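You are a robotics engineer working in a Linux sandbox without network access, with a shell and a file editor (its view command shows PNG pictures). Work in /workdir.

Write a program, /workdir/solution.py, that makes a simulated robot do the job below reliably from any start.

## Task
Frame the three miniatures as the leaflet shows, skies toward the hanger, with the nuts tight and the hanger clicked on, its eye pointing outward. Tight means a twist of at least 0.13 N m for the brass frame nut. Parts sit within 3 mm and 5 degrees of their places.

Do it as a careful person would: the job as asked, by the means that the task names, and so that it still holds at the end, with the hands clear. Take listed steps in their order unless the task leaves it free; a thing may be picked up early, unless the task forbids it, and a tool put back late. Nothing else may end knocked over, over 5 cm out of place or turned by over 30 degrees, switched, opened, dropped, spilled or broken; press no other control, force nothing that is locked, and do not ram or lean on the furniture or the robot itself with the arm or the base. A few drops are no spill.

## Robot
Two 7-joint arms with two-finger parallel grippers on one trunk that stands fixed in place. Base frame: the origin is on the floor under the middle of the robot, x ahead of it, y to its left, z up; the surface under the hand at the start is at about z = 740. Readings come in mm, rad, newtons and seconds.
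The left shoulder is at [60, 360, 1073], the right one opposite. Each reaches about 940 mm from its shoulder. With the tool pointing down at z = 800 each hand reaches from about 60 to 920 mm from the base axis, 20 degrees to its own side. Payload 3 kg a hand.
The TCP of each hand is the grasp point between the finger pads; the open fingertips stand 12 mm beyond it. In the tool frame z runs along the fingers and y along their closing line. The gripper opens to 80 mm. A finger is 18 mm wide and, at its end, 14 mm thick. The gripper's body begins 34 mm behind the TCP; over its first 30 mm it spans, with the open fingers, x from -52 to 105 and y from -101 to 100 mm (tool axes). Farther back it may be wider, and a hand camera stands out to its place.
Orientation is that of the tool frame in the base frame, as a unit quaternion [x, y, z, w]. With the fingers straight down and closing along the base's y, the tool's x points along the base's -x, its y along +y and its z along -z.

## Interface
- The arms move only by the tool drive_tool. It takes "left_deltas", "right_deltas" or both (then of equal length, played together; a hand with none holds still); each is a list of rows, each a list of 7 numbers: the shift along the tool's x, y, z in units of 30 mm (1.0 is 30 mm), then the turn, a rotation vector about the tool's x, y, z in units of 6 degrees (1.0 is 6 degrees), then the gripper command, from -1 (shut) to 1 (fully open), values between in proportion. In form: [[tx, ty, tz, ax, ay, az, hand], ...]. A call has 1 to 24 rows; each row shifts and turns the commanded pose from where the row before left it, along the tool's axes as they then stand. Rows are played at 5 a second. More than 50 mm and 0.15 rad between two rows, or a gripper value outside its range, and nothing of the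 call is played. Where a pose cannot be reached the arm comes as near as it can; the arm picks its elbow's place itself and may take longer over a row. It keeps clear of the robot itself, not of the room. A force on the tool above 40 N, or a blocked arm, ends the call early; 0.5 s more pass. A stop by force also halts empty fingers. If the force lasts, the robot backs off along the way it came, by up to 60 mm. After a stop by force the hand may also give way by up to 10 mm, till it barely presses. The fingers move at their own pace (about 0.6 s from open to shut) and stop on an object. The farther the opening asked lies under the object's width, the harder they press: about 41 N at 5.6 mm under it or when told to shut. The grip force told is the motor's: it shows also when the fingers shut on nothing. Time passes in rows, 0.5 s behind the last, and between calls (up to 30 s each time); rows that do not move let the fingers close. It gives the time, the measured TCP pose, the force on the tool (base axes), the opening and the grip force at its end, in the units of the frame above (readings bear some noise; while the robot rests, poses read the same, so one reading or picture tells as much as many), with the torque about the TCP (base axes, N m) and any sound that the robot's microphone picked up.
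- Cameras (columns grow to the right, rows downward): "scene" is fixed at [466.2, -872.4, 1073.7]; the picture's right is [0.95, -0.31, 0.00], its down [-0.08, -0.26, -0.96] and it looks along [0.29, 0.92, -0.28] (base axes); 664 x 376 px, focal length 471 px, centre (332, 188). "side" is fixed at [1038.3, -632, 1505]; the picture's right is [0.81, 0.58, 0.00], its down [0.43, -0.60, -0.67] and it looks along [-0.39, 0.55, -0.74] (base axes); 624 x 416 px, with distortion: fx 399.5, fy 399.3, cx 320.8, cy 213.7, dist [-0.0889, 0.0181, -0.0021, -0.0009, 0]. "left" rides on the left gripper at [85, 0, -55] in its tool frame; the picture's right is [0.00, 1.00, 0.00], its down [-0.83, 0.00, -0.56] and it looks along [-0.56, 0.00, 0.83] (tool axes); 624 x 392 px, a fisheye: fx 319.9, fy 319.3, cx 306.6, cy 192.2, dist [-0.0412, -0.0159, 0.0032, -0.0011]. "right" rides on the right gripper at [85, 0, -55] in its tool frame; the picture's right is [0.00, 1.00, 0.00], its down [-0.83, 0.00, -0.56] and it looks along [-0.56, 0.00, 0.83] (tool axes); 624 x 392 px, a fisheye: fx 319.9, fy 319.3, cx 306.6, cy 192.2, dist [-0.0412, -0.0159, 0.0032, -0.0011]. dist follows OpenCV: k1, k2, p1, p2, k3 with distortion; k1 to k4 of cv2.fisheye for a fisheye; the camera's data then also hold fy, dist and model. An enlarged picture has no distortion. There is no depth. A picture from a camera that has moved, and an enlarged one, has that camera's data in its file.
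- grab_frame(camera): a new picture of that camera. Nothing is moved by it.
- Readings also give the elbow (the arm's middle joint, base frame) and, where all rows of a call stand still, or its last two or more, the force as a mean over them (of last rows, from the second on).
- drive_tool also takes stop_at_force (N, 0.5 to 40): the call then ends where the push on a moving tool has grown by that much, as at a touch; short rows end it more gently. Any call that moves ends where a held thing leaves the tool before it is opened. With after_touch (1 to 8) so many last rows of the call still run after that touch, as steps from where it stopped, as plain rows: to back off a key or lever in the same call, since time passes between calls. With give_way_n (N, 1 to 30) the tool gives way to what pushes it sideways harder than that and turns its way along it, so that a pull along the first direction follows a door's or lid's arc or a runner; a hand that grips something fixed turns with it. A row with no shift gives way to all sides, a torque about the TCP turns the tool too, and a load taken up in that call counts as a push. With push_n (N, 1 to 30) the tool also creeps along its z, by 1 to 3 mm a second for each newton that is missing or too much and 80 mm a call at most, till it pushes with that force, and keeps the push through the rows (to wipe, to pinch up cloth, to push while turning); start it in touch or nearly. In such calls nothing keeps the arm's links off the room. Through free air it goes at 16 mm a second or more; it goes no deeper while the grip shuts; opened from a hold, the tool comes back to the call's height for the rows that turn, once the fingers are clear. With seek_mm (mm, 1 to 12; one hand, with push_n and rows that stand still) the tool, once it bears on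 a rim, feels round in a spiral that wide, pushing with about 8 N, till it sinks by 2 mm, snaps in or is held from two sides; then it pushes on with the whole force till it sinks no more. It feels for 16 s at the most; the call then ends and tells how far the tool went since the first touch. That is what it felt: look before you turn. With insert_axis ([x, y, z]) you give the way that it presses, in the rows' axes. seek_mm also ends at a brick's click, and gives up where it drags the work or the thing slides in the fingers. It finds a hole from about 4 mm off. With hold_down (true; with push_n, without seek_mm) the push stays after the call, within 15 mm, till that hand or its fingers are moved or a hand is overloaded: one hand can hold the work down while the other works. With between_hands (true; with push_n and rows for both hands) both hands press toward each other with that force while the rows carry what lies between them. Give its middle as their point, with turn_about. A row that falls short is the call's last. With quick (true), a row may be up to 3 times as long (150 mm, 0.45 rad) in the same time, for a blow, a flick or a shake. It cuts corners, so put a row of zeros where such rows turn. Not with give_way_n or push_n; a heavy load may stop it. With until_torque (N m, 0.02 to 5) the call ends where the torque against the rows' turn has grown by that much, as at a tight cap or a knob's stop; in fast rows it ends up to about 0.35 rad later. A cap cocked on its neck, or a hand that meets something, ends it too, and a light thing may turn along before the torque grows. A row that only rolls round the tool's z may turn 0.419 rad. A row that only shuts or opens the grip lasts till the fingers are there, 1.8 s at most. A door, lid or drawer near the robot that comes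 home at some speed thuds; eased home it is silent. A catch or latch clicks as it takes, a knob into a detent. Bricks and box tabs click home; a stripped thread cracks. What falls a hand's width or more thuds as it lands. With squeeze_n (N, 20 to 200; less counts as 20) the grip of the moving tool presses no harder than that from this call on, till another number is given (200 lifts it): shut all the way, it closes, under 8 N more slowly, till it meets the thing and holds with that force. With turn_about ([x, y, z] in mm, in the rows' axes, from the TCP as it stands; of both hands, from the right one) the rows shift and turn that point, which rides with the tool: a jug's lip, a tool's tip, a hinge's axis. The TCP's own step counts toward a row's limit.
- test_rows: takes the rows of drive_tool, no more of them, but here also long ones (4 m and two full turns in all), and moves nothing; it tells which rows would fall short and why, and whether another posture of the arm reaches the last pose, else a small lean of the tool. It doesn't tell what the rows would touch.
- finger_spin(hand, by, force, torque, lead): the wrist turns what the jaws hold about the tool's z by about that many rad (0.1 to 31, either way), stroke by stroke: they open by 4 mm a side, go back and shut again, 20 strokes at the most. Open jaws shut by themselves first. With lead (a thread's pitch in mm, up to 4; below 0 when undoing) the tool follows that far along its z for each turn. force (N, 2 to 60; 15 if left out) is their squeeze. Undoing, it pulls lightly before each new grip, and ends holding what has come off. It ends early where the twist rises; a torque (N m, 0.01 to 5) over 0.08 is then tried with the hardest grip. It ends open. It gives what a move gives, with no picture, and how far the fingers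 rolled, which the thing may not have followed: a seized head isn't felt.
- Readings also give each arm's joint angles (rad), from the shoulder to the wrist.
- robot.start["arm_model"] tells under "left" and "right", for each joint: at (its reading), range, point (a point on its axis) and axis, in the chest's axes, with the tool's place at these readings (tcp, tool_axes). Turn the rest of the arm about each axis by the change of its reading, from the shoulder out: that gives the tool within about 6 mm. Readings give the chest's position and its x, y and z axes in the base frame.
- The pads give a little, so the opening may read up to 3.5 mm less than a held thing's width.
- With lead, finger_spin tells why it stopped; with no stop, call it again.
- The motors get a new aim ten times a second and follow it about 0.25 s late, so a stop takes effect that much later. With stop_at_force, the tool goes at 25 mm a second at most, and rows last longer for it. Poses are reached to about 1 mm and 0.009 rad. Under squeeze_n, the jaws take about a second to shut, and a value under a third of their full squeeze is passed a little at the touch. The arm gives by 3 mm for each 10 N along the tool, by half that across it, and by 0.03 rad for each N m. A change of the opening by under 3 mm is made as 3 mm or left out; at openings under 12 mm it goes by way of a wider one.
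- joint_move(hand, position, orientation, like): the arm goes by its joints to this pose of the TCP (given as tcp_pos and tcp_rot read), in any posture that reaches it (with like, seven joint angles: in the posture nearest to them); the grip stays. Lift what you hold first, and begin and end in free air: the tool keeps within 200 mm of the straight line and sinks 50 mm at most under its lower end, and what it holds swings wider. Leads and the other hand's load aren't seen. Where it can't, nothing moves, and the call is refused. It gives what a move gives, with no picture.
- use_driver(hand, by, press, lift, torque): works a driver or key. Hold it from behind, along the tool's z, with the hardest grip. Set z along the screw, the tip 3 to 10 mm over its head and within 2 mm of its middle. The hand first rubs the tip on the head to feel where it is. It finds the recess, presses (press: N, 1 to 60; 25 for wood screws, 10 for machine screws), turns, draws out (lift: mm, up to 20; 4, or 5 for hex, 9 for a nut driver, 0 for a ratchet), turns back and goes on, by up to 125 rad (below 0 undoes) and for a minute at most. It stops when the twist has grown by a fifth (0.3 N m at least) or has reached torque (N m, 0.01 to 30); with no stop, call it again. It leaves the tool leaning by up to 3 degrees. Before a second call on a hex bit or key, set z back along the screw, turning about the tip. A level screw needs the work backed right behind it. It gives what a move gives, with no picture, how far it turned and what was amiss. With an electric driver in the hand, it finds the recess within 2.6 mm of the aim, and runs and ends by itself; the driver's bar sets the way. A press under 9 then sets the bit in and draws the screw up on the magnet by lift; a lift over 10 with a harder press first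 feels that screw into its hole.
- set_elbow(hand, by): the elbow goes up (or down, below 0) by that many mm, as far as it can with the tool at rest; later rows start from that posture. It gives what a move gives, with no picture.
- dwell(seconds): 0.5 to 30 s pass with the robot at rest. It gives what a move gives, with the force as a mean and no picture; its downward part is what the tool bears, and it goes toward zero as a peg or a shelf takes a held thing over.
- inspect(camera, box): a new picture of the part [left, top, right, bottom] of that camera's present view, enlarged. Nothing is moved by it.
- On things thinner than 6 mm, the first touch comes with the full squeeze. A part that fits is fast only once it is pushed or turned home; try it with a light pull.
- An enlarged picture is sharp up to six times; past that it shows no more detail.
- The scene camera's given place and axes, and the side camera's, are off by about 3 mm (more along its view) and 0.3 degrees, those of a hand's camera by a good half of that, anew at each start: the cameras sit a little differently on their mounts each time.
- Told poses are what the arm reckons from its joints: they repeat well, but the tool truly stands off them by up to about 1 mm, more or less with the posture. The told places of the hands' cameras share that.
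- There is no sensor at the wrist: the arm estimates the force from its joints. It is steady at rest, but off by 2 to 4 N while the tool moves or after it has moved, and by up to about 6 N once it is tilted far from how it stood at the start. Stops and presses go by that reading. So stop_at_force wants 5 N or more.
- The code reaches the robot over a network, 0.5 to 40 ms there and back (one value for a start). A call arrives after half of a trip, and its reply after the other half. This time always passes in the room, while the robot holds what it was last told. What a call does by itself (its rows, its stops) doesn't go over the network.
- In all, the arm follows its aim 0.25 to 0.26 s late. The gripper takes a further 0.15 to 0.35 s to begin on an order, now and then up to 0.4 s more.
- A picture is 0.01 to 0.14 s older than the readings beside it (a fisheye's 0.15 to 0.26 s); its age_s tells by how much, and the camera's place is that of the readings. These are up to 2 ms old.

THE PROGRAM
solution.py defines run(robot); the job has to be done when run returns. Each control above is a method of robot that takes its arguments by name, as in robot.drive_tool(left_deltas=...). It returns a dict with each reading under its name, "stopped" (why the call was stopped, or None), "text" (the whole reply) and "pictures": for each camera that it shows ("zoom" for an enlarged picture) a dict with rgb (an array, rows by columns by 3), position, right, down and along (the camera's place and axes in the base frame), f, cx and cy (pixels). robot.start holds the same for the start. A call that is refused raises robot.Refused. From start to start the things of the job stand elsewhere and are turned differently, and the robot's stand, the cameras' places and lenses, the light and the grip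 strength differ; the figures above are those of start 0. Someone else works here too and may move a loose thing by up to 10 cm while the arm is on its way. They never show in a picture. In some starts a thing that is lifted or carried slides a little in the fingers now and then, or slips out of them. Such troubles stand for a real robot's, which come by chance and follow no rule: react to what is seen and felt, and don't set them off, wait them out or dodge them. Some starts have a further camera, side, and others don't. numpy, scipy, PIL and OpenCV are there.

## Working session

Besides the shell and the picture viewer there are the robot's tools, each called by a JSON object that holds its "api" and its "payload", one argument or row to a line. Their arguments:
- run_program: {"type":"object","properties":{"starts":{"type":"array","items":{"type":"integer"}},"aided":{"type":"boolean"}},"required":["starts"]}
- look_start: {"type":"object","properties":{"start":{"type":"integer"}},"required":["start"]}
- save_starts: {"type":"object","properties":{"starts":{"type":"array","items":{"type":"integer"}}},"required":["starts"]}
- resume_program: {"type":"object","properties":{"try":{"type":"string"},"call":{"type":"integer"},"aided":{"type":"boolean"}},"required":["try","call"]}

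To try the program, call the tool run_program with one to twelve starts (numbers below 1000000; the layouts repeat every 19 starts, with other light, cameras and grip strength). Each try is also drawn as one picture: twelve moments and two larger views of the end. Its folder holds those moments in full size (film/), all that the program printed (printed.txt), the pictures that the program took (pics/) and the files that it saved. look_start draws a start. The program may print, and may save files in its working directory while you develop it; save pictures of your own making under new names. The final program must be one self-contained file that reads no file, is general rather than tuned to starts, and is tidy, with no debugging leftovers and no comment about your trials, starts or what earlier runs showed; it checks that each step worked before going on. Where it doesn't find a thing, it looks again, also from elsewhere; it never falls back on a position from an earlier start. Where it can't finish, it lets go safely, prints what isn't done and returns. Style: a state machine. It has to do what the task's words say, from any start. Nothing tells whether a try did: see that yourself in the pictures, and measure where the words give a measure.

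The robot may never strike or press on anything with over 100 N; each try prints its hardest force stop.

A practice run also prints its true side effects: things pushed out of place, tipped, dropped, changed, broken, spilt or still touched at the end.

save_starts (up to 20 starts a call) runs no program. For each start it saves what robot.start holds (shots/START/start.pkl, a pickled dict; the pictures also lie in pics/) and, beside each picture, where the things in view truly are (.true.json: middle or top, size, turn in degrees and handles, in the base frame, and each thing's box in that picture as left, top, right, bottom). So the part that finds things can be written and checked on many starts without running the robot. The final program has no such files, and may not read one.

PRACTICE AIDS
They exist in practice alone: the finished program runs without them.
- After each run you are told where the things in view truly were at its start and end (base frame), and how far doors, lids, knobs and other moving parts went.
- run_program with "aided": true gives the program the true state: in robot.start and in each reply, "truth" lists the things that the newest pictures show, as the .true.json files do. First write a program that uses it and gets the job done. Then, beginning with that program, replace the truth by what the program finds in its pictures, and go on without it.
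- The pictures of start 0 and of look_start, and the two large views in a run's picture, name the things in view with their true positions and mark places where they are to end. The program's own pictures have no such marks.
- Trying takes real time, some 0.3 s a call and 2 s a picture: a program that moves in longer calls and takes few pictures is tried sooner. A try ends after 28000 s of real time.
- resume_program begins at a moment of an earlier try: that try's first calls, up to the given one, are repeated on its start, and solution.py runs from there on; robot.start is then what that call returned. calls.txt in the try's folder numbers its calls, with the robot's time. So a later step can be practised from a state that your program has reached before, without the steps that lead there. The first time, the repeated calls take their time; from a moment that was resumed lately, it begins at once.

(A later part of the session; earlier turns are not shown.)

{"api": "run_program", "payload": {
  "starts": [38,39,41,43,45,47,48,51,91,54,55,56],
  "aided": true
}}

```text
start 38: the program ran to its end; ended at 2073 s after 847 calls; force stops 0; side effects: none; picture: runs/016_start38/film.png
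truly, at the start (base frame, mm): frame back middle [790.0, 0.0, 763.0], turned -90.0 degrees; pink dawn miniature middle [717.0, 325.0, 754.0], turned -89.0 degrees; cream spacer middle [602.0, 388.0, 754.0], turned -93.0 degrees; clear pane middle [827.0, 398.0, 753.0], turned -90.0 degrees; blue noon miniature middle [720.0, 241.0, 754.0], turned -87.0 degrees; cream spacer middle [603.0, 310.0, 754.0], turned -90.0 degrees; clear pane middle [829.0, 312.0, 753.0], turned -89.0 degrees; orange dusk miniature middle [715.0, 398.0, 754.0], turned -90.0 degrees; cream spacer middle [603.0, 228.0, 754.0], turned -92.0 degrees; clear pane middle [829.0, 220.0, 753.0], turned -83.0 degrees; short frame bar middle [792.0, -253.0, 748.0], turned -85.0 degrees; short frame bar middle [901.0, -304.0, 748.0], turned 5.0 degrees; short frame bar middle [725.0, -318.0, 748.0], turned -92.0 degrees; short frame bar middle [592.0, -352.0, 748.0], turned 179.0 degrees; long frame rail middle [562.0, 10.0, 745.0], turned -91.0 degrees; long frame rail middle [643.0, 20.0, 745.0], turned -95.0 degrees
truly, at the end (base frame, mm): frame back middle [690.0, 0.0, 763.0], turned -89.0 degrees; pink dawn miniature middle [675.0, 76.0, 754.0], turned -89.0 degrees; cream spacer middle [677.0, -77.0, 759.0], turned -90.0 degrees; clear pane middle [675.0, -77.0, 762.0], turned -89.0 degrees; blue noon miniature middle [676.0, 0.0, 754.0], turned -89.0 degrees; cream spacer middle [675.0, -1.0, 759.0], turned -90.0 degrees; clear pane middle [675.0, -1.0, 762.0], turned -89.0 degrees; orange dusk miniature middle [677.0, -76.0, 754.0], turned -89.0 degrees; cream spacer middle [675.0, 76.0, 759.0], turned -89.0 degrees; clear pane middle [674.0, 76.0, 762.0], turned -89.0 degrees; short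 frame bar middle [716.0, -292.0, 749.0], turned -88.0 degrees; short frame bar middle [675.0, 36.0, 764.0], turned -90.0 degrees; short frame bar middle [677.0, -114.0, 764.0], turned -90.0 degrees; short frame bar middle [675.0, -39.0, 764.0], turned 90.0 degrees; long frame rail middle [545.0, 16.0, 745.0], turned -91.0 degrees; long frame rail middle [712.0, -194.0, 745.0], turned 175.0 degrees
Setback: the bar is not where it was seen.
Setback: the fingers did not close on the bar.
Setback: the bar is not where it was seen.
Setback: the fingers landed on something beside the bar.
Setback: the fingers landed on something beside the bar.
Setback: the fingers landed on something beside the bar.
Setback: the fingers landed on something beside the bar.
Setback: the fingers landed on something beside the bar.
Setback: the bar is not where it was seen.
Setback: the fingers landed on something beside the bar.
Setback: the fingers landed on something beside the bar.
Setback: the fingers did not close on the bar.
Setback: the bar is not where it was seen.
Setback: the bar is not where it was seen.
Setback: the work makes no headway.
Setback: the fingers landed on something beside the bar.
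Setback: the bar is not where it was seen.
Setback: the work makes no headway.
Not done: bar, rail, rail, nut, nut, nut, nut, hanger

start 39: the program ran to its end; ended at 2034 s after 789 calls; force stops 0; side effects: none; picture: runs/016_start39/film.png
truly, at the start (base frame, mm): frame back middle [617.0, 174.0, 763.0], turned 107.0 degrees; pink dawn miniature middle [515.0, 460.0, 754.0], turned -90.0 degrees; cream spacer middle [400.0, 559.0, 754.0], turned -91.0 degrees; clear pane middle [628.0, 540.0, 753.0], turned -92.0 degrees; blue noon miniature middle [516.0, 384.0, 754.0], turned -95.0 degrees; cream spacer middle [403.0, 460.0, 754.0], turned -90.0 degrees; clear pane middle [627.0, 460.0, 753.0], turned -90.0 degrees; orange dusk miniature middle [515.0, 549.0, 754.0], turned -93.0 degrees; cream spacer middle [406.0, 370.0, 754.0], turned -90.0 degrees; clear pane middle [628.0, 374.0, 753.0], turned -94.0 degrees; short frame bar middle [534.0, -52.0, 748.0], turned -97.0 degrees; short frame bar middle [576.0, -131.0, 748.0], turned 108.0 degrees; short frame bar middle [595.0, -211.0, 748.0], turned 83.0 degrees; short frame bar middle [407.0, -328.0, 748.0], turned -98.0 degrees; long frame rail middle [367.0, 65.0, 745.0], turned -79.0 degrees; long frame rail middle [451.0, 140.0, 745.0], turned -91.0 degrees
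truly, at the end (base frame, mm): frame back middle [609.0, 174.0, 763.0], turned 107.0 degrees; pink dawn miniature middle [646.0, 106.0, 754.0], turned 107.0 degrees; cream spacer middle [646.0, 105.0, 759.0], turned -73.0 degrees; clear pane middle [646.0, 105.0, 762.0], turned -73.0 degrees; blue noon miniature middle [624.0, 178.0, 754.0], turned 107.0 degrees; cream spacer middle [624.0, 178.0, 759.0], turned -73.0 degrees; clear pane middle [623.0, 178.0, 762.0], turned -73.0 degrees; orange dusk miniature middle [601.0, 250.0, 754.0], turned 107.0 degrees; cream spacer middle [601.0, 250.0, 759.0], turned -73.0 degrees; clear pane middle [600.0, 250.0, 762.0], turned -73.0 degrees; short frame bar middle [590.0, 287.0, 764.0], turned -73.0 degrees; short frame bar middle [612.0, 214.0, 764.0], turned -73.0 degrees; short frame bar middle [657.0, 69.0, 764.0], turned 107.0 degrees; short frame bar middle [634.0, 142.0, 764.0], turned 107.0 degrees; long frame rail middle [671.0, 193.0, 769.0], turned -73.0 degrees; long frame rail middle [574.0, 164.0, 769.0], turned -73.0 degrees
Setback: the bar slipped out of the fingers.
Setback: the bar slipped out of the fingers.
Setback: the fingers landed on something beside the rail.
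The miniatures are framed, the nuts are tight and the hanger is on.

start 41: the program ran to its end; ended at 1871 s after 650 calls; force stops 0; side effects: none; picture: runs/016_start41/film.png
truly, at the start (base frame, mm): frame back middle [740.0, 150.0, 763.0], turned -90.0 degrees; pink dawn miniature middle [665.0, 460.0, 754.0], turned -90.0 degrees; cream spacer middle [551.0, 556.0, 754.0], turned -93.0 degrees; clear pane middle [777.0, 548.0, 753.0], turned -90.0 degrees; blue noon miniature middle [667.0, 367.0, 754.0], turned -92.0 degrees; cream spacer middle [555.0, 451.0, 754.0], turned -94.0 degrees; clear pane middle [777.0, 462.0, 753.0], turned -86.0 degrees; orange dusk miniature middle [665.0, 548.0, 754.0], turned -90.0 degrees; cream spacer middle [553.0, 372.0, 754.0], turned -90.0 degrees; clear pane middle [779.0, 365.0, 753.0], turned -93.0 degrees; short frame bar middle [621.0, -95.0, 748.0], turned 22.0 degrees; short frame bar middle [718.0, -173.0, 748.0], turned -154.0 degrees; short frame bar middle [636.0, -309.0, 748.0], turned 12.0 degrees; short frame bar middle [850.0, -159.0, 748.0], turned -67.0 degrees; long frame rail middle [537.0, 136.0, 745.0], turned -89.0 degrees; long frame rail middle [590.0, 145.0, 745.0], turned -90.0 degrees
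truly, at the end (base frame, mm): frame back middle [733.0, 151.0, 763.0], turned -90.0 degrees; pink dawn miniature middle [718.0, 227.0, 754.0], turned -90.0 degrees; cream spacer middle [718.0, 76.0, 759.0], turned -90.0 degrees; clear pane middle [718.0, 75.0, 762.0], turned -90.0 degrees; blue noon miniature middle [717.0, 152.0, 754.0], turned -90.0 degrees; cream spacer middle [718.0, 152.0, 759.0], turned -90.0 degrees; clear pane middle [717.0, 151.0, 762.0], turned -90.0 degrees; orange dusk miniature middle [718.0, 75.0, 754.0], turned -90.0 degrees; cream spacer middle [717.0, 228.0, 759.0], turned -90.0 degrees; clear pane middle [717.0, 227.0, 762.0], turned -90.0 degrees; short frame bar middle [717.0, 265.0, 764.0], turned 90.0 degrees; short frame bar middle [718.0, 37.0, 764.0], turned 90.0 degrees; short frame bar middle [718.0, 189.0, 764.0], turned 90.0 degrees; short frame bar middle [717.0, 113.0, 764.0], turned -90.0 degrees; long frame rail middle [769.0, 151.0, 769.0], turned -90.0 degrees; long frame rail middle [666.0, 151.0, 769.0], turned -90.0 degrees
The miniatures are framed, the nuts are tight and the hanger is on.

start 43: the program ran to its end; ended at 1579 s after 577 calls; force stops 0; side effects: none; picture: runs/016_start43/film.png
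truly, at the start (base frame, mm): frame back middle [690.0, 100.0, 763.0], turned -90.0 degrees; pink dawn miniature middle [615.0, 410.0, 754.0], turned -90.0 degrees; cream spacer middle [504.0, 484.0, 754.0], turned -93.0 degrees; clear pane middle [727.0, 490.0, 753.0], turned -90.0 degrees; blue noon miniature middle [615.0, 322.0, 754.0], turned -90.0 degrees; cream spacer middle [503.0, 410.0, 754.0], turned -90.0 degrees; clear pane middle [727.0, 410.0, 753.0], turned -90.0 degrees; orange dusk miniature middle [615.0, 498.0, 754.0], turned -90.0 degrees; cream spacer middle [498.0, 331.0, 754.0], turned -91.0 degrees; clear pane middle [726.0, 322.0, 753.0], turned -90.0 degrees; short frame bar middle [704.0, -116.0, 748.0], turned -74.0 degrees; short frame bar middle [799.0, -239.0, 748.0], turned -97.0 degrees; short frame bar middle [580.0, -206.0, 748.0], turned 3.0 degrees; short frame bar middle [608.0, -350.0, 748.0], turned 75.0 degrees; long frame rail middle [487.0, 82.0, 745.0], turned -87.0 degrees; long frame rail middle [540.0, 95.0, 745.0], turned -90.0 degrees
truly, at the end (base frame, mm): frame back middle [683.0, 101.0, 763.0], turned -90.0 degrees; pink dawn miniature middle [668.0, 176.0, 754.0], turned -90.0 degrees; cream spacer middle [668.0, 24.0, 759.0], turned -90.0 degrees; clear pane middle [668.0, 24.0, 762.0], turned -90.0 degrees; blue noon miniature middle [668.0, 101.0, 754.0], turned -90.0 degrees; cream spacer middle [668.0, 101.0, 759.0], turned -90.0 degrees; clear pane middle [668.0, 100.0, 762.0], turned -90.0 degrees; orange dusk miniature middle [669.0, 25.0, 754.0], turned -90.0 degrees; cream spacer middle [668.0, 176.0, 759.0], turned -90.0 degrees; clear pane middle [667.0, 176.0, 762.0], turned -90.0 degrees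; short frame bar middle [669.0, -13.0, 764.0], turned -90.0 degrees; short frame bar middle [668.0, 139.0, 764.0], turned -90.0 degrees; short frame bar middle [668.0, 63.0, 764.0], turned -90.0 degrees; short frame bar middle [667.0, 215.0, 764.0], turned 90.0 degrees; long frame rail middle [720.0, 101.0, 769.0], turned -90.0 degrees; long frame rail middle [617.0, 101.0, 769.0], turned -90.0 degrees
The miniatures are framed, the nuts are tight and the hanger is on.

start 45: the program ran to its end; ended at 884 s after 273 calls; force stops 0; side effects: none; picture: runs/016_start45/film.png
truly, at the start (base frame, mm): frame back middle [790.0, 50.0, 763.0], turned -90.0 degrees; pink dawn miniature middle [715.0, 360.0, 754.0], turned -90.0 degrees; cream spacer middle [606.0, 433.0, 754.0], turned -92.0 degrees; clear pane middle [824.0, 435.0, 753.0], turned -92.0 degrees; blue noon miniature middle [715.0, 272.0, 754.0], turned -90.0 degrees; cream spacer middle [601.0, 347.0, 754.0], turned -93.0 degrees; clear pane middle [829.0, 355.0, 753.0], turned -86.0 degrees; orange dusk miniature middle [715.0, 448.0, 754.0], turned -90.0 degrees; cream spacer middle [604.0, 257.0, 754.0], turned -91.0 degrees; clear pane middle [827.0, 272.0, 753.0], turned -90.0 degrees; short frame bar middle [813.0, -171.0, 748.0], turned -85.0 degrees; short frame bar middle [627.0, -417.0, 748.0], turned 87.0 degrees; short frame bar middle [912.0, -248.0, 748.0], turned -97.0 degrees; short frame bar middle [889.0, -402.0, 748.0], turned -85.0 degrees; long frame rail middle [586.0, 32.0, 745.0], turned -93.0 degrees; long frame rail middle [647.0, 59.0, 745.0], turned -89.0 degrees
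truly, at the end (base frame, mm): frame back middle [790.0, 50.0, 763.0], turned -90.0 degrees; pink dawn miniature middle [776.0, 126.0, 754.0], turned -90.0 degrees; cream spacer middle [606.0, 433.0, 754.0], turned -92.0 degrees; clear pane middle [824.0, 435.0, 753.0], turned -92.0 degrees; blue noon miniature middle [752.0, 192.0, 762.0], turned -90.0 degrees; cream spacer middle [601.0, 347.0, 754.0], turned -93.0 degrees; clear pane middle [829.0, 355.0, 753.0], turned -86.0 degrees; orange dusk miniature middle [715.0, 448.0, 754.0], turned -90.0 degrees; cream spacer middle [604.0, 257.0, 754.0], turned -91.0 degrees; clear pane middle [827.0, 272.0, 753.0], turned -90.0 degrees; short frame bar middle [813.0, -171.0, 748.0], turned -85.0 degrees; short frame bar middle [625.0, -418.0, 749.0], turned 86.0 degrees; short frame bar middle [912.0, -248.0, 748.0], turned -97.0 degrees; short frame bar middle [889.0, -402.0, 748.0], turned -85.0 degrees; long frame rail middle [586.0, 32.0, 745.0], turned -93.0 degrees; long frame rail middle [725.0, -403.0, 745.0], turned -59.0 degrees
Setback: the blue miniature slipped out of the fingers.
Setback: the blue miniature is not where it was seen.
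Setback: no blue miniature is to be seen.
Setback: the work makes no headway.
Setback: the fingers landed on something beside the blue miniature.
Setback: no hand can get at the blue miniature.
Setback: no blue miniature is to be seen.
Setback: the work makes no headway.
Setback: the frame is not to be seen.
Setback: the blue miniature is not where it was seen.
Not done: blue miniature, orange miniature, spacer, spacer, spacer, pane, pane, pane, bar, bar, bar, bar, rail, rail, nut, nut, nut, nut, hanger

start 47: the program ran to its end; ended at 1009 s after 495 calls; force stops 0; side effects: none; picture: runs/016_start47/film.png
truly, at the start (base frame, mm): frame back middle [789.0, 80.0, 763.0], turned -96.0 degrees; pink dawn miniature middle [661.0, 355.0, 754.0], turned -90.0 degrees; cream spacer middle [553.0, 448.0, 754.0], turned -90.0 degrees; clear pane middle [776.0, 463.0, 753.0], turned -90.0 degrees; blue noon miniature middle [664.0, 279.0, 754.0], turned -86.0 degrees; cream spacer middle [557.0, 360.0, 754.0], turned -88.0 degrees; clear pane middle [775.0, 374.0, 753.0], turned -89.0 degrees; orange dusk miniature middle [668.0, 457.0, 754.0], turned -89.0 degrees; cream spacer middle [553.0, 272.0, 754.0], turned -90.0 degrees; clear pane middle [777.0, 272.0, 753.0], turned -90.0 degrees; short frame bar middle [837.0, -127.0, 748.0], turned 111.0 degrees; short frame bar middle [718.0, -170.0, 748.0], turned 6.0 degrees; short frame bar middle [702.0, -318.0, 748.0], turned -84.0 degrees; short frame bar middle [706.0, -446.0, 748.0], turned -60.0 degrees; long frame rail middle [511.0, 37.0, 745.0], turned -87.0 degrees; long frame rail middle [580.0, 71.0, 745.0], turned -84.0 degrees
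truly, at the end (base frame, mm): frame back middle [789.0, 80.0, 763.0], turned -96.0 degrees; pink dawn miniature middle [783.0, 157.0, 754.0], turned -96.0 degrees; cream spacer middle [766.0, 6.0, 759.0], turned -96.0 degrees; clear pane middle [766.0, 6.0, 762.0], turned -96.0 degrees; blue noon miniature middle [775.0, 82.0, 754.0], turned -96.0 degrees; cream spacer middle [774.0, 82.0, 759.0], turned -96.0 degrees; clear pane middle [775.0, 82.0, 762.0], turned -97.0 degrees; orange dusk miniature middle [766.0, 6.0, 754.0], turned -96.0 degrees; cream spacer middle [783.0, 157.0, 759.0], turned -96.0 degrees; clear pane middle [783.0, 157.0, 762.0], turned -96.0 degrees; short frame bar middle [771.0, 44.0, 764.0], turned 83.0 degrees; short frame bar middle [762.0, -31.0, 764.0], turned -97.0 degrees; short frame bar middle [702.0, -318.0, 748.0], turned -84.0 degrees; short frame bar middle [706.0, -446.0, 748.0], turned -60.0 degrees; long frame rail middle [511.0, 37.0, 745.0], turned -87.0 degrees; long frame rail middle [580.0, 71.0, 745.0], turned -84.0 degrees
Setback: the orange miniature slipped out of the fingers.
Setback: the fingers landed on something beside the frame.
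Setback: the fingers landed on something beside the frame.
Setback: the fingers landed on something beside the frame.
Setback: the frame is not where it was seen.
Setback: the fingers landed on something beside the frame.
Setback: the fingers landed on something beside the frame.
Setback: the frame is not where it was seen.
Setback: the work makes no headway.
Setback: the fingers landed on something beside the frame.
Setback: the frame is not where it was seen.
Not done: bar, bar, rail, rail, nut, nut, nut, nut, hanger

start 48: the program ran to its end; ended at 702 s after 318 calls; force stops 0; side effects: none; picture: runs/016_start48/film.png
truly, at the start (base frame, mm): frame back middle [754.0, 68.0, 763.0], turned 102.0 degrees; pink dawn miniature middle [661.0, 357.0, 754.0], turned -88.0 degrees; cream spacer middle [557.0, 437.0, 754.0], turned -88.0 degrees; clear pane middle [776.0, 436.0, 753.0], turned -93.0 degrees; blue noon miniature middle [665.0, 275.0, 754.0], turned -84.0 degrees; cream spacer middle [553.0, 360.0, 754.0], turned -90.0 degrees; clear pane middle [777.0, 349.0, 753.0], turned -96.0 degrees; orange dusk miniature middle [665.0, 437.0, 754.0], turned -97.0 degrees; cream spacer middle [553.0, 272.0, 754.0], turned -90.0 degrees; clear pane middle [777.0, 272.0, 753.0], turned -90.0 degrees; short frame bar middle [787.0, -167.0, 748.0], turned 73.0 degrees; short frame bar middle [738.0, -234.0, 748.0], turned -87.0 degrees; short frame bar middle [759.0, -282.0, 748.0], turned -90.0 degrees; short frame bar middle [762.0, -395.0, 748.0], turned -147.0 degrees; long frame rail middle [528.0, 55.0, 745.0], turned -90.0 degrees; long frame rail middle [593.0, 54.0, 745.0], turned -91.0 degrees
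truly, at the end (base frame, mm): frame back middle [473.0, 69.0, 761.0], turned 107.0 degrees; pink dawn miniature middle [517.0, 534.0, 742.0], turned -90.0 degrees; cream spacer middle [557.0, 437.0, 754.0], turned -88.0 degrees; clear pane middle [776.0, 436.0, 753.0], turned -93.0 degrees; blue noon miniature middle [665.0, 275.0, 754.0], turned -84.0 degrees; cream spacer middle [553.0, 360.0, 754.0], turned -90.0 degrees; clear pane middle [777.0, 349.0, 753.0], turned -96.0 degrees; orange dusk miniature middle [665.0, 437.0, 754.0], turned -97.0 degrees; cream spacer middle [553.0, 272.0, 754.0], turned -90.0 degrees; clear pane middle [777.0, 272.0, 753.0], turned -90.0 degrees; short frame bar middle [787.0, -167.0, 748.0], turned 73.0 degrees; short frame bar middle [738.0, -234.0, 748.0], turned -87.0 degrees; short frame bar middle [759.0, -282.0, 748.0], turned -90.0 degrees; short frame bar middle [762.0, -395.0, 748.0], turned -147.0 degrees; long frame rail middle [669.0, -446.0, 745.0], turned -90.0 degrees; long frame rail middle [557.0, -235.0, 745.0], turned -121.0 degrees
Setback: the work makes no headway.
Setback: the frame is not to be seen.
Setback: the frame is not to be seen.
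Setback: the frame is not where it was seen.
Setback: the frame is not to be seen.
Setback: the frame is not to be seen.
Setback: the frame is not to be seen.
Setback: the frame is not to be seen.
Setback: the frame is not to be seen.
Setback: the frame is not to be seen.
Not done: pink miniature, blue miniature, orange miniature, spacer, spacer, spacer, pane, pane, pane, bar, bar, bar, bar, rail, rail, nut, nut, nut, nut, hanger

start 51: the program ran to its end; ended at 541 s after 212 calls; force stops 0; side effects: none; picture: runs/016_start51/film.png
truly, at the start (base frame, mm): frame back middle [640.0, 200.0, 763.0], turned -90.0 degrees; pink dawn miniature middle [565.0, 510.0, 754.0], turned -90.0 degrees; cream spacer middle [453.0, 598.0, 754.0], turned -90.0 degrees; clear pane middle [677.0, 598.0, 753.0], turned -90.0 degrees; blue noon miniature middle [565.0, 422.0, 754.0], turned -90.0 degrees; cream spacer middle [455.0, 511.0, 754.0], turned -89.0 degrees; clear pane middle [677.0, 517.0, 753.0], turned -87.0 degrees; orange dusk miniature middle [565.0, 598.0, 754.0], turned -90.0 degrees; cream spacer middle [453.0, 422.0, 754.0], turned -90.0 degrees; clear pane middle [681.0, 443.0, 753.0], turned -91.0 degrees; short frame bar middle [479.0, -14.0, 748.0], turned 70.0 degrees; short frame bar middle [603.0, -77.0, 748.0], turned -90.0 degrees; short frame bar middle [619.0, -161.0, 748.0], turned -85.0 degrees; short frame bar middle [775.0, 38.0, 748.0], turned -12.0 degrees; long frame rail middle [413.0, 190.0, 745.0], turned -86.0 degrees; long frame rail middle [491.0, 220.0, 745.0], turned -93.0 degrees
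truly, at the end (base frame, mm): frame back middle [640.0, 200.0, 763.0], turned -90.0 degrees; pink dawn miniature middle [625.0, 272.0, 761.0], turned -90.0 degrees; cream spacer middle [453.0, 598.0, 754.0], turned -90.0 degrees; clear pane middle [678.0, 598.0, 753.0], turned -90.0 degrees; blue noon miniature middle [565.0, 422.0, 754.0], turned -90.0 degrees; cream spacer middle [455.0, 511.0, 754.0], turned -89.0 degrees; clear pane middle [677.0, 517.0, 753.0], turned -87.0 degrees; orange dusk miniature middle [565.0, 598.0, 754.0], turned -90.0 degrees; cream spacer middle [453.0, 422.0, 754.0], turned -90.0 degrees; clear pane middle [681.0, 443.0, 753.0], turned -91.0 degrees; short frame bar middle [479.0, -14.0, 748.0], turned 70.0 degrees; short frame bar middle [603.0, -77.0, 748.0], turned -90.0 degrees; short frame bar middle [619.0, -161.0, 748.0], turned -85.0 degrees; short frame bar middle [775.0, 38.0, 748.0], turned -12.0 degrees; long frame rail middle [413.0, 190.0, 745.0], turned -86.0 degrees; long frame rail middle [491.0, 220.0, 745.0], turned -93.0 degrees
Setback: the pink miniature slipped out of the fingers.
Setback: no hand can get at the pink miniature.
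Setback: the fingers landed on something beside the pink miniature.
Setback: no hand can get at the pink miniature.
Setback: no hand can get at the pink miniature.
Setback: no hand can get at the pink miniature.
Setback: no hand can get at the pink miniature.
Setback: the work makes no headway.
Setback: no hand can get at the pink miniature.
Setback: no hand can get at the pink miniature.
Not done: pink miniature, blue miniature, orange miniature, spacer, spacer, spacer, pane, pane, pane, bar, bar, bar, bar, rail, rail, nut, nut, nut, nut, hanger

start 91: the program ran to its end; ended at 1701 s after 579 calls; force stops 0; side effects: none; picture: runs/016_start91/film.png
truly, at the start (base frame, mm): frame back middle [690.0, 0.0, 763.0], turned -90.0 degrees; pink dawn miniature middle [615.0, 310.0, 754.0], turned -90.0 degrees; cream spacer middle [503.0, 398.0, 754.0], turned -90.0 degrees; clear pane middle [727.0, 398.0, 753.0], turned -90.0 degrees; blue noon miniature middle [615.0, 222.0, 754.0], turned -90.0 degrees; cream spacer middle [504.0, 301.0, 754.0], turned -89.0 degrees; clear pane middle [727.0, 305.0, 753.0], turned -87.0 degrees; orange dusk miniature middle [617.0, 391.0, 754.0], turned -91.0 degrees; cream spacer middle [503.0, 222.0, 754.0], turned -90.0 degrees; clear pane middle [727.0, 222.0, 753.0], turned -90.0 degrees; short frame bar middle [836.0, -261.0, 748.0], turned -86.0 degrees; short frame bar middle [515.0, -442.0, 748.0], turned -77.0 degrees; short frame bar middle [685.0, -309.0, 748.0], turned -90.0 degrees; short frame bar middle [790.0, -374.0, 748.0], turned -96.0 degrees; long frame rail middle [467.0, -1.0, 745.0], turned -84.0 degrees; long frame rail middle [560.0, 41.0, 745.0], turned 93.0 degrees
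truly, at the end (base frame, mm): frame back middle [686.0, -2.0, 763.0], turned -91.0 degrees; pink dawn miniature middle [672.0, 75.0, 754.0], turned -91.0 degrees; cream spacer middle [669.0, -77.0, 759.0], turned -91.0 degrees; clear pane middle [669.0, -77.0, 762.0], turned -91.0 degrees; blue noon miniature middle [671.0, -2.0, 754.0], turned -91.0 degrees; cream spacer middle [671.0, -1.0, 759.0], turned -91.0 degrees; clear pane middle [671.0, -1.0, 762.0], turned -91.0 degrees; orange dusk miniature middle [669.0, -77.0, 754.0], turned -91.0 degrees; cream spacer middle [672.0, 75.0, 759.0], turned -91.0 degrees; clear pane middle [672.0, 75.0, 762.0], turned -91.0 degrees; short frame bar middle [670.0, -39.0, 764.0], turned -91.0 degrees; short frame bar middle [673.0, 113.0, 764.0], turned -91.0 degrees; short frame bar middle [668.0, -115.0, 764.0], turned -91.0 degrees; short frame bar middle [671.0, 37.0, 764.0], turned -91.0 degrees; long frame rail middle [722.0, -3.0, 769.0], turned -91.0 degrees; long frame rail middle [619.0, 1.0, 769.0], turned 89.0 degrees
Setback: the hanger is not where it was seen.
The miniatures are framed, the nuts are tight and the hanger is on.

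start 54: the program ran to its end; ended at 874 s after 314 calls; force stops 0; side effects: none; picture: runs/016_start54/film.png
truly, at the start (base frame, mm): frame back middle [608.0, 91.0, 763.0], turned -84.0 degrees; pink dawn miniature middle [515.0, 410.0, 754.0], turned -90.0 degrees; cream spacer middle [401.0, 504.0, 754.0], turned -86.0 degrees; clear pane middle [630.0, 494.0, 753.0], turned -89.0 degrees; blue noon miniature middle [516.0, 312.0, 754.0], turned -94.0 degrees; cream spacer middle [402.0, 424.0, 754.0], turned -96.0 degrees; clear pane middle [632.0, 411.0, 753.0], turned -90.0 degrees; orange dusk miniature middle [515.0, 498.0, 754.0], turned -90.0 degrees; cream spacer middle [403.0, 322.0, 754.0], turned -90.0 degrees; clear pane middle [627.0, 321.0, 753.0], turned -91.0 degrees; short frame bar middle [623.0, -177.0, 748.0], turned -140.0 degrees; short frame bar middle [363.0, -214.0, 748.0], turned -13.0 degrees; short frame bar middle [437.0, -288.0, 748.0], turned 171.0 degrees; short frame bar middle [702.0, -279.0, 748.0], turned 102.0 degrees; long frame rail middle [391.0, 119.0, 745.0], turned -92.0 degrees; long frame rail middle [448.0, 96.0, 745.0], turned -90.0 degrees
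truly, at the end (base frame, mm): frame back middle [608.0, 91.0, 763.0], turned -84.0 degrees; pink dawn miniature middle [586.0, 165.0, 754.0], turned -84.0 degrees; cream spacer middle [401.0, 504.0, 754.0], turned -86.0 degrees; clear pane middle [630.0, 494.0, 753.0], turned -89.0 degrees; blue noon miniature middle [592.0, 90.0, 754.0], turned -84.0 degrees; cream spacer middle [593.0, 87.0, 762.0], turned -83.0 degrees; clear pane middle [632.0, 411.0, 753.0], turned -90.0 degrees; orange dusk miniature middle [600.0, 14.0, 754.0], turned -84.0 degrees; cream spacer middle [585.0, 165.0, 759.0], turned -84.0 degrees; clear pane middle [627.0, 321.0, 753.0], turned -91.0 degrees; short frame bar middle [623.0, -177.0, 748.0], turned -140.0 degrees; short frame bar middle [363.0, -214.0, 748.0], turned -13.0 degrees; short frame bar middle [437.0, -288.0, 748.0], turned 171.0 degrees; short frame bar middle [702.0, -279.0, 748.0], turned 102.0 degrees; long frame rail middle [391.0, 119.0, 745.0], turned -92.0 degrees; long frame rail middle [448.0, 96.0, 745.0], turned -90.0 degrees
Setback: the spacer slipped out of the fingers.
Setback: the spacer is not where it was seen.
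Setback: the spacer is not where it was seen.
Setback: the spacer is not where it was seen.
Setback: the fingers did not close on the spacer.
Setback: the spacer is not where it was seen.
Setback: the work makes no headway.
Setback: the spacer is not where it was seen.
Setback: the spacer is not where it was seen.
Setback: the spacer is not where it was seen.
Not done: spacer, spacer, pane, pane, pane, bar, bar, bar, bar, rail, rail, nut, nut, nut, nut, hanger

start 55: the program ran to its end; ended at 1800 s after 666 calls; force stops 0; side effects: none; picture: runs/016_start55/film.png
truly, at the start (base frame, mm): frame back middle [751.0, 25.0, 763.0], turned -91.0 degrees; pink dawn miniature middle [614.0, 303.0, 754.0], turned -85.0 degrees; cream spacer middle [502.0, 393.0, 754.0], turned -90.0 degrees; clear pane middle [725.0, 399.0, 753.0], turned -89.0 degrees; blue noon miniature middle [618.0, 216.0, 754.0], turned -92.0 degrees; cream spacer middle [501.0, 308.0, 754.0], turned -87.0 degrees; clear pane middle [730.0, 300.0, 753.0], turned -93.0 degrees; orange dusk miniature middle [615.0, 398.0, 754.0], turned -90.0 degrees; cream spacer middle [503.0, 222.0, 754.0], turned -90.0 degrees; clear pane middle [726.0, 221.0, 753.0], turned -94.0 degrees; short frame bar middle [709.0, -345.0, 748.0], turned -151.0 degrees; short frame bar middle [573.0, -500.0, 748.0], turned 126.0 degrees; short frame bar middle [550.0, -289.0, 748.0], turned -114.0 degrees; short frame bar middle [795.0, -502.0, 748.0], turned -112.0 degrees; long frame rail middle [454.0, 0.0, 745.0], turned -91.0 degrees; long frame rail middle [514.0, 14.0, 745.0], turned -90.0 degrees
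truly, at the end (base frame, mm): frame back middle [680.0, 28.0, 763.0], turned -89.0 degrees; pink dawn miniature middle [663.0, 103.0, 754.0], turned -89.0 degrees; cream spacer middle [667.0, -49.0, 759.0], turned -89.0 degrees; clear pane middle [667.0, -48.0, 762.0], turned -89.0 degrees; blue noon miniature middle [665.0, 27.0, 754.0], turned -89.0 degrees; cream spacer middle [665.0, 28.0, 759.0], turned -89.0 degrees; clear pane middle [665.0, 28.0, 762.0], turned -89.0 degrees; orange dusk miniature middle [667.0, -48.0, 754.0], turned -89.0 degrees; cream spacer middle [664.0, 103.0, 759.0], turned -89.0 degrees; clear pane middle [663.0, 103.0, 762.0], turned -89.0 degrees; short frame bar middle [666.0, -10.0, 764.0], turned 91.0 degrees; short frame bar middle [663.0, 142.0, 764.0], turned 91.0 degrees; short frame bar middle [668.0, -86.0, 764.0], turned -89.0 degrees; short frame bar middle [664.0, 66.0, 764.0], turned -89.0 degrees; long frame rail middle [717.0, 28.0, 769.0], turned -89.0 degrees; long frame rail middle [615.0, 27.0, 769.0], turned -89.0 degrees
Setback: the fingers landed on something beside the frame.
Setback: the fingers landed on something beside the frame.
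Setback: the fingers landed on something beside the frame.
The miniatures are framed, the nuts are tight and the hanger is on.

start 56: the program ran to its end; ended at 949 s after 479 calls; force stops 0; side effects: none; picture: runs/016_start56/film.png
truly, at the start (base frame, mm): frame back middle [740.0, 50.0, 763.0], turned -90.0 degrees; pink dawn miniature middle [665.0, 352.0, 754.0], turned -83.0 degrees; cream spacer middle [553.0, 448.0, 754.0], turned -90.0 degrees; clear pane middle [777.0, 448.0, 753.0], turned -90.0 degrees; blue noon miniature middle [665.0, 272.0, 754.0], turned -90.0 degrees; cream spacer middle [551.0, 374.0, 754.0], turned -88.0 degrees; clear pane middle [777.0, 360.0, 753.0], turned -90.0 degrees; orange dusk miniature middle [665.0, 448.0, 754.0], turned -90.0 degrees; cream spacer middle [556.0, 273.0, 754.0], turned -86.0 degrees; clear pane middle [777.0, 272.0, 753.0], turned -90.0 degrees; short frame bar middle [594.0, -359.0, 748.0], turned 118.0 degrees; short frame bar middle [806.0, -160.0, 748.0], turned 87.0 degrees; short frame bar middle [770.0, -461.0, 748.0], turned 176.0 degrees; short frame bar middle [853.0, -321.0, 748.0], turned -10.0 degrees; long frame rail middle [537.0, -153.0, 745.0], turned -88.0 degrees; long frame rail middle [593.0, 64.0, 745.0], turned -89.0 degrees
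truly, at the end (base frame, mm): frame back middle [740.0, 50.0, 763.0], turned -90.0 degrees; pink dawn miniature middle [725.0, 125.0, 754.0], turned -90.0 degrees; cream spacer middle [725.0, -26.0, 759.0], turned -90.0 degrees; clear pane middle [726.0, -27.0, 762.0], turned -90.0 degrees; blue noon miniature middle [726.0, 49.0, 754.0], turned -90.0 degrees; cream spacer middle [725.0, 49.0, 759.0], turned -90.0 degrees; clear pane middle [725.0, 49.0, 762.0], turned -90.0 degrees; orange dusk miniature middle [725.0, -26.0, 754.0], turned -90.0 degrees; cream spacer middle [726.0, 126.0, 759.0], turned -90.0 degrees; clear pane middle [726.0, 125.0, 762.0], turned -90.0 degrees; short frame bar middle [725.0, 11.0, 764.0], turned 90.0 degrees; short frame bar middle [725.0, -64.0, 764.0], turned 90.0 degrees; short frame bar middle [628.0, -136.0, 749.0], turned 90.0 degrees; short frame bar middle [725.0, 88.0, 764.0], turned -90.0 degrees; long frame rail middle [537.0, -153.0, 745.0], turned -88.0 degrees; long frame rail middle [593.0, 64.0, 745.0], turned -89.0 degrees
Setback: the fingers landed on something beside the frame.
Setback: the frame is not where it was seen.
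Setback: something lies where the bar was to be put.
Setback: the frame is not where it was seen.
Setback: the fingers landed on something beside the frame.
Setback: the fingers landed on something beside the frame.
Setback: the right arm fell short of its goal (out of reach).
Setback: the right arm fell short of its goal (out of reach).
Setback: the right arm fell short of its goal (out of reach).
Setback: the right arm fell short of its goal (out of reach).
Not done: bar, rail, rail, nut, nut, nut, nut, hanger
```

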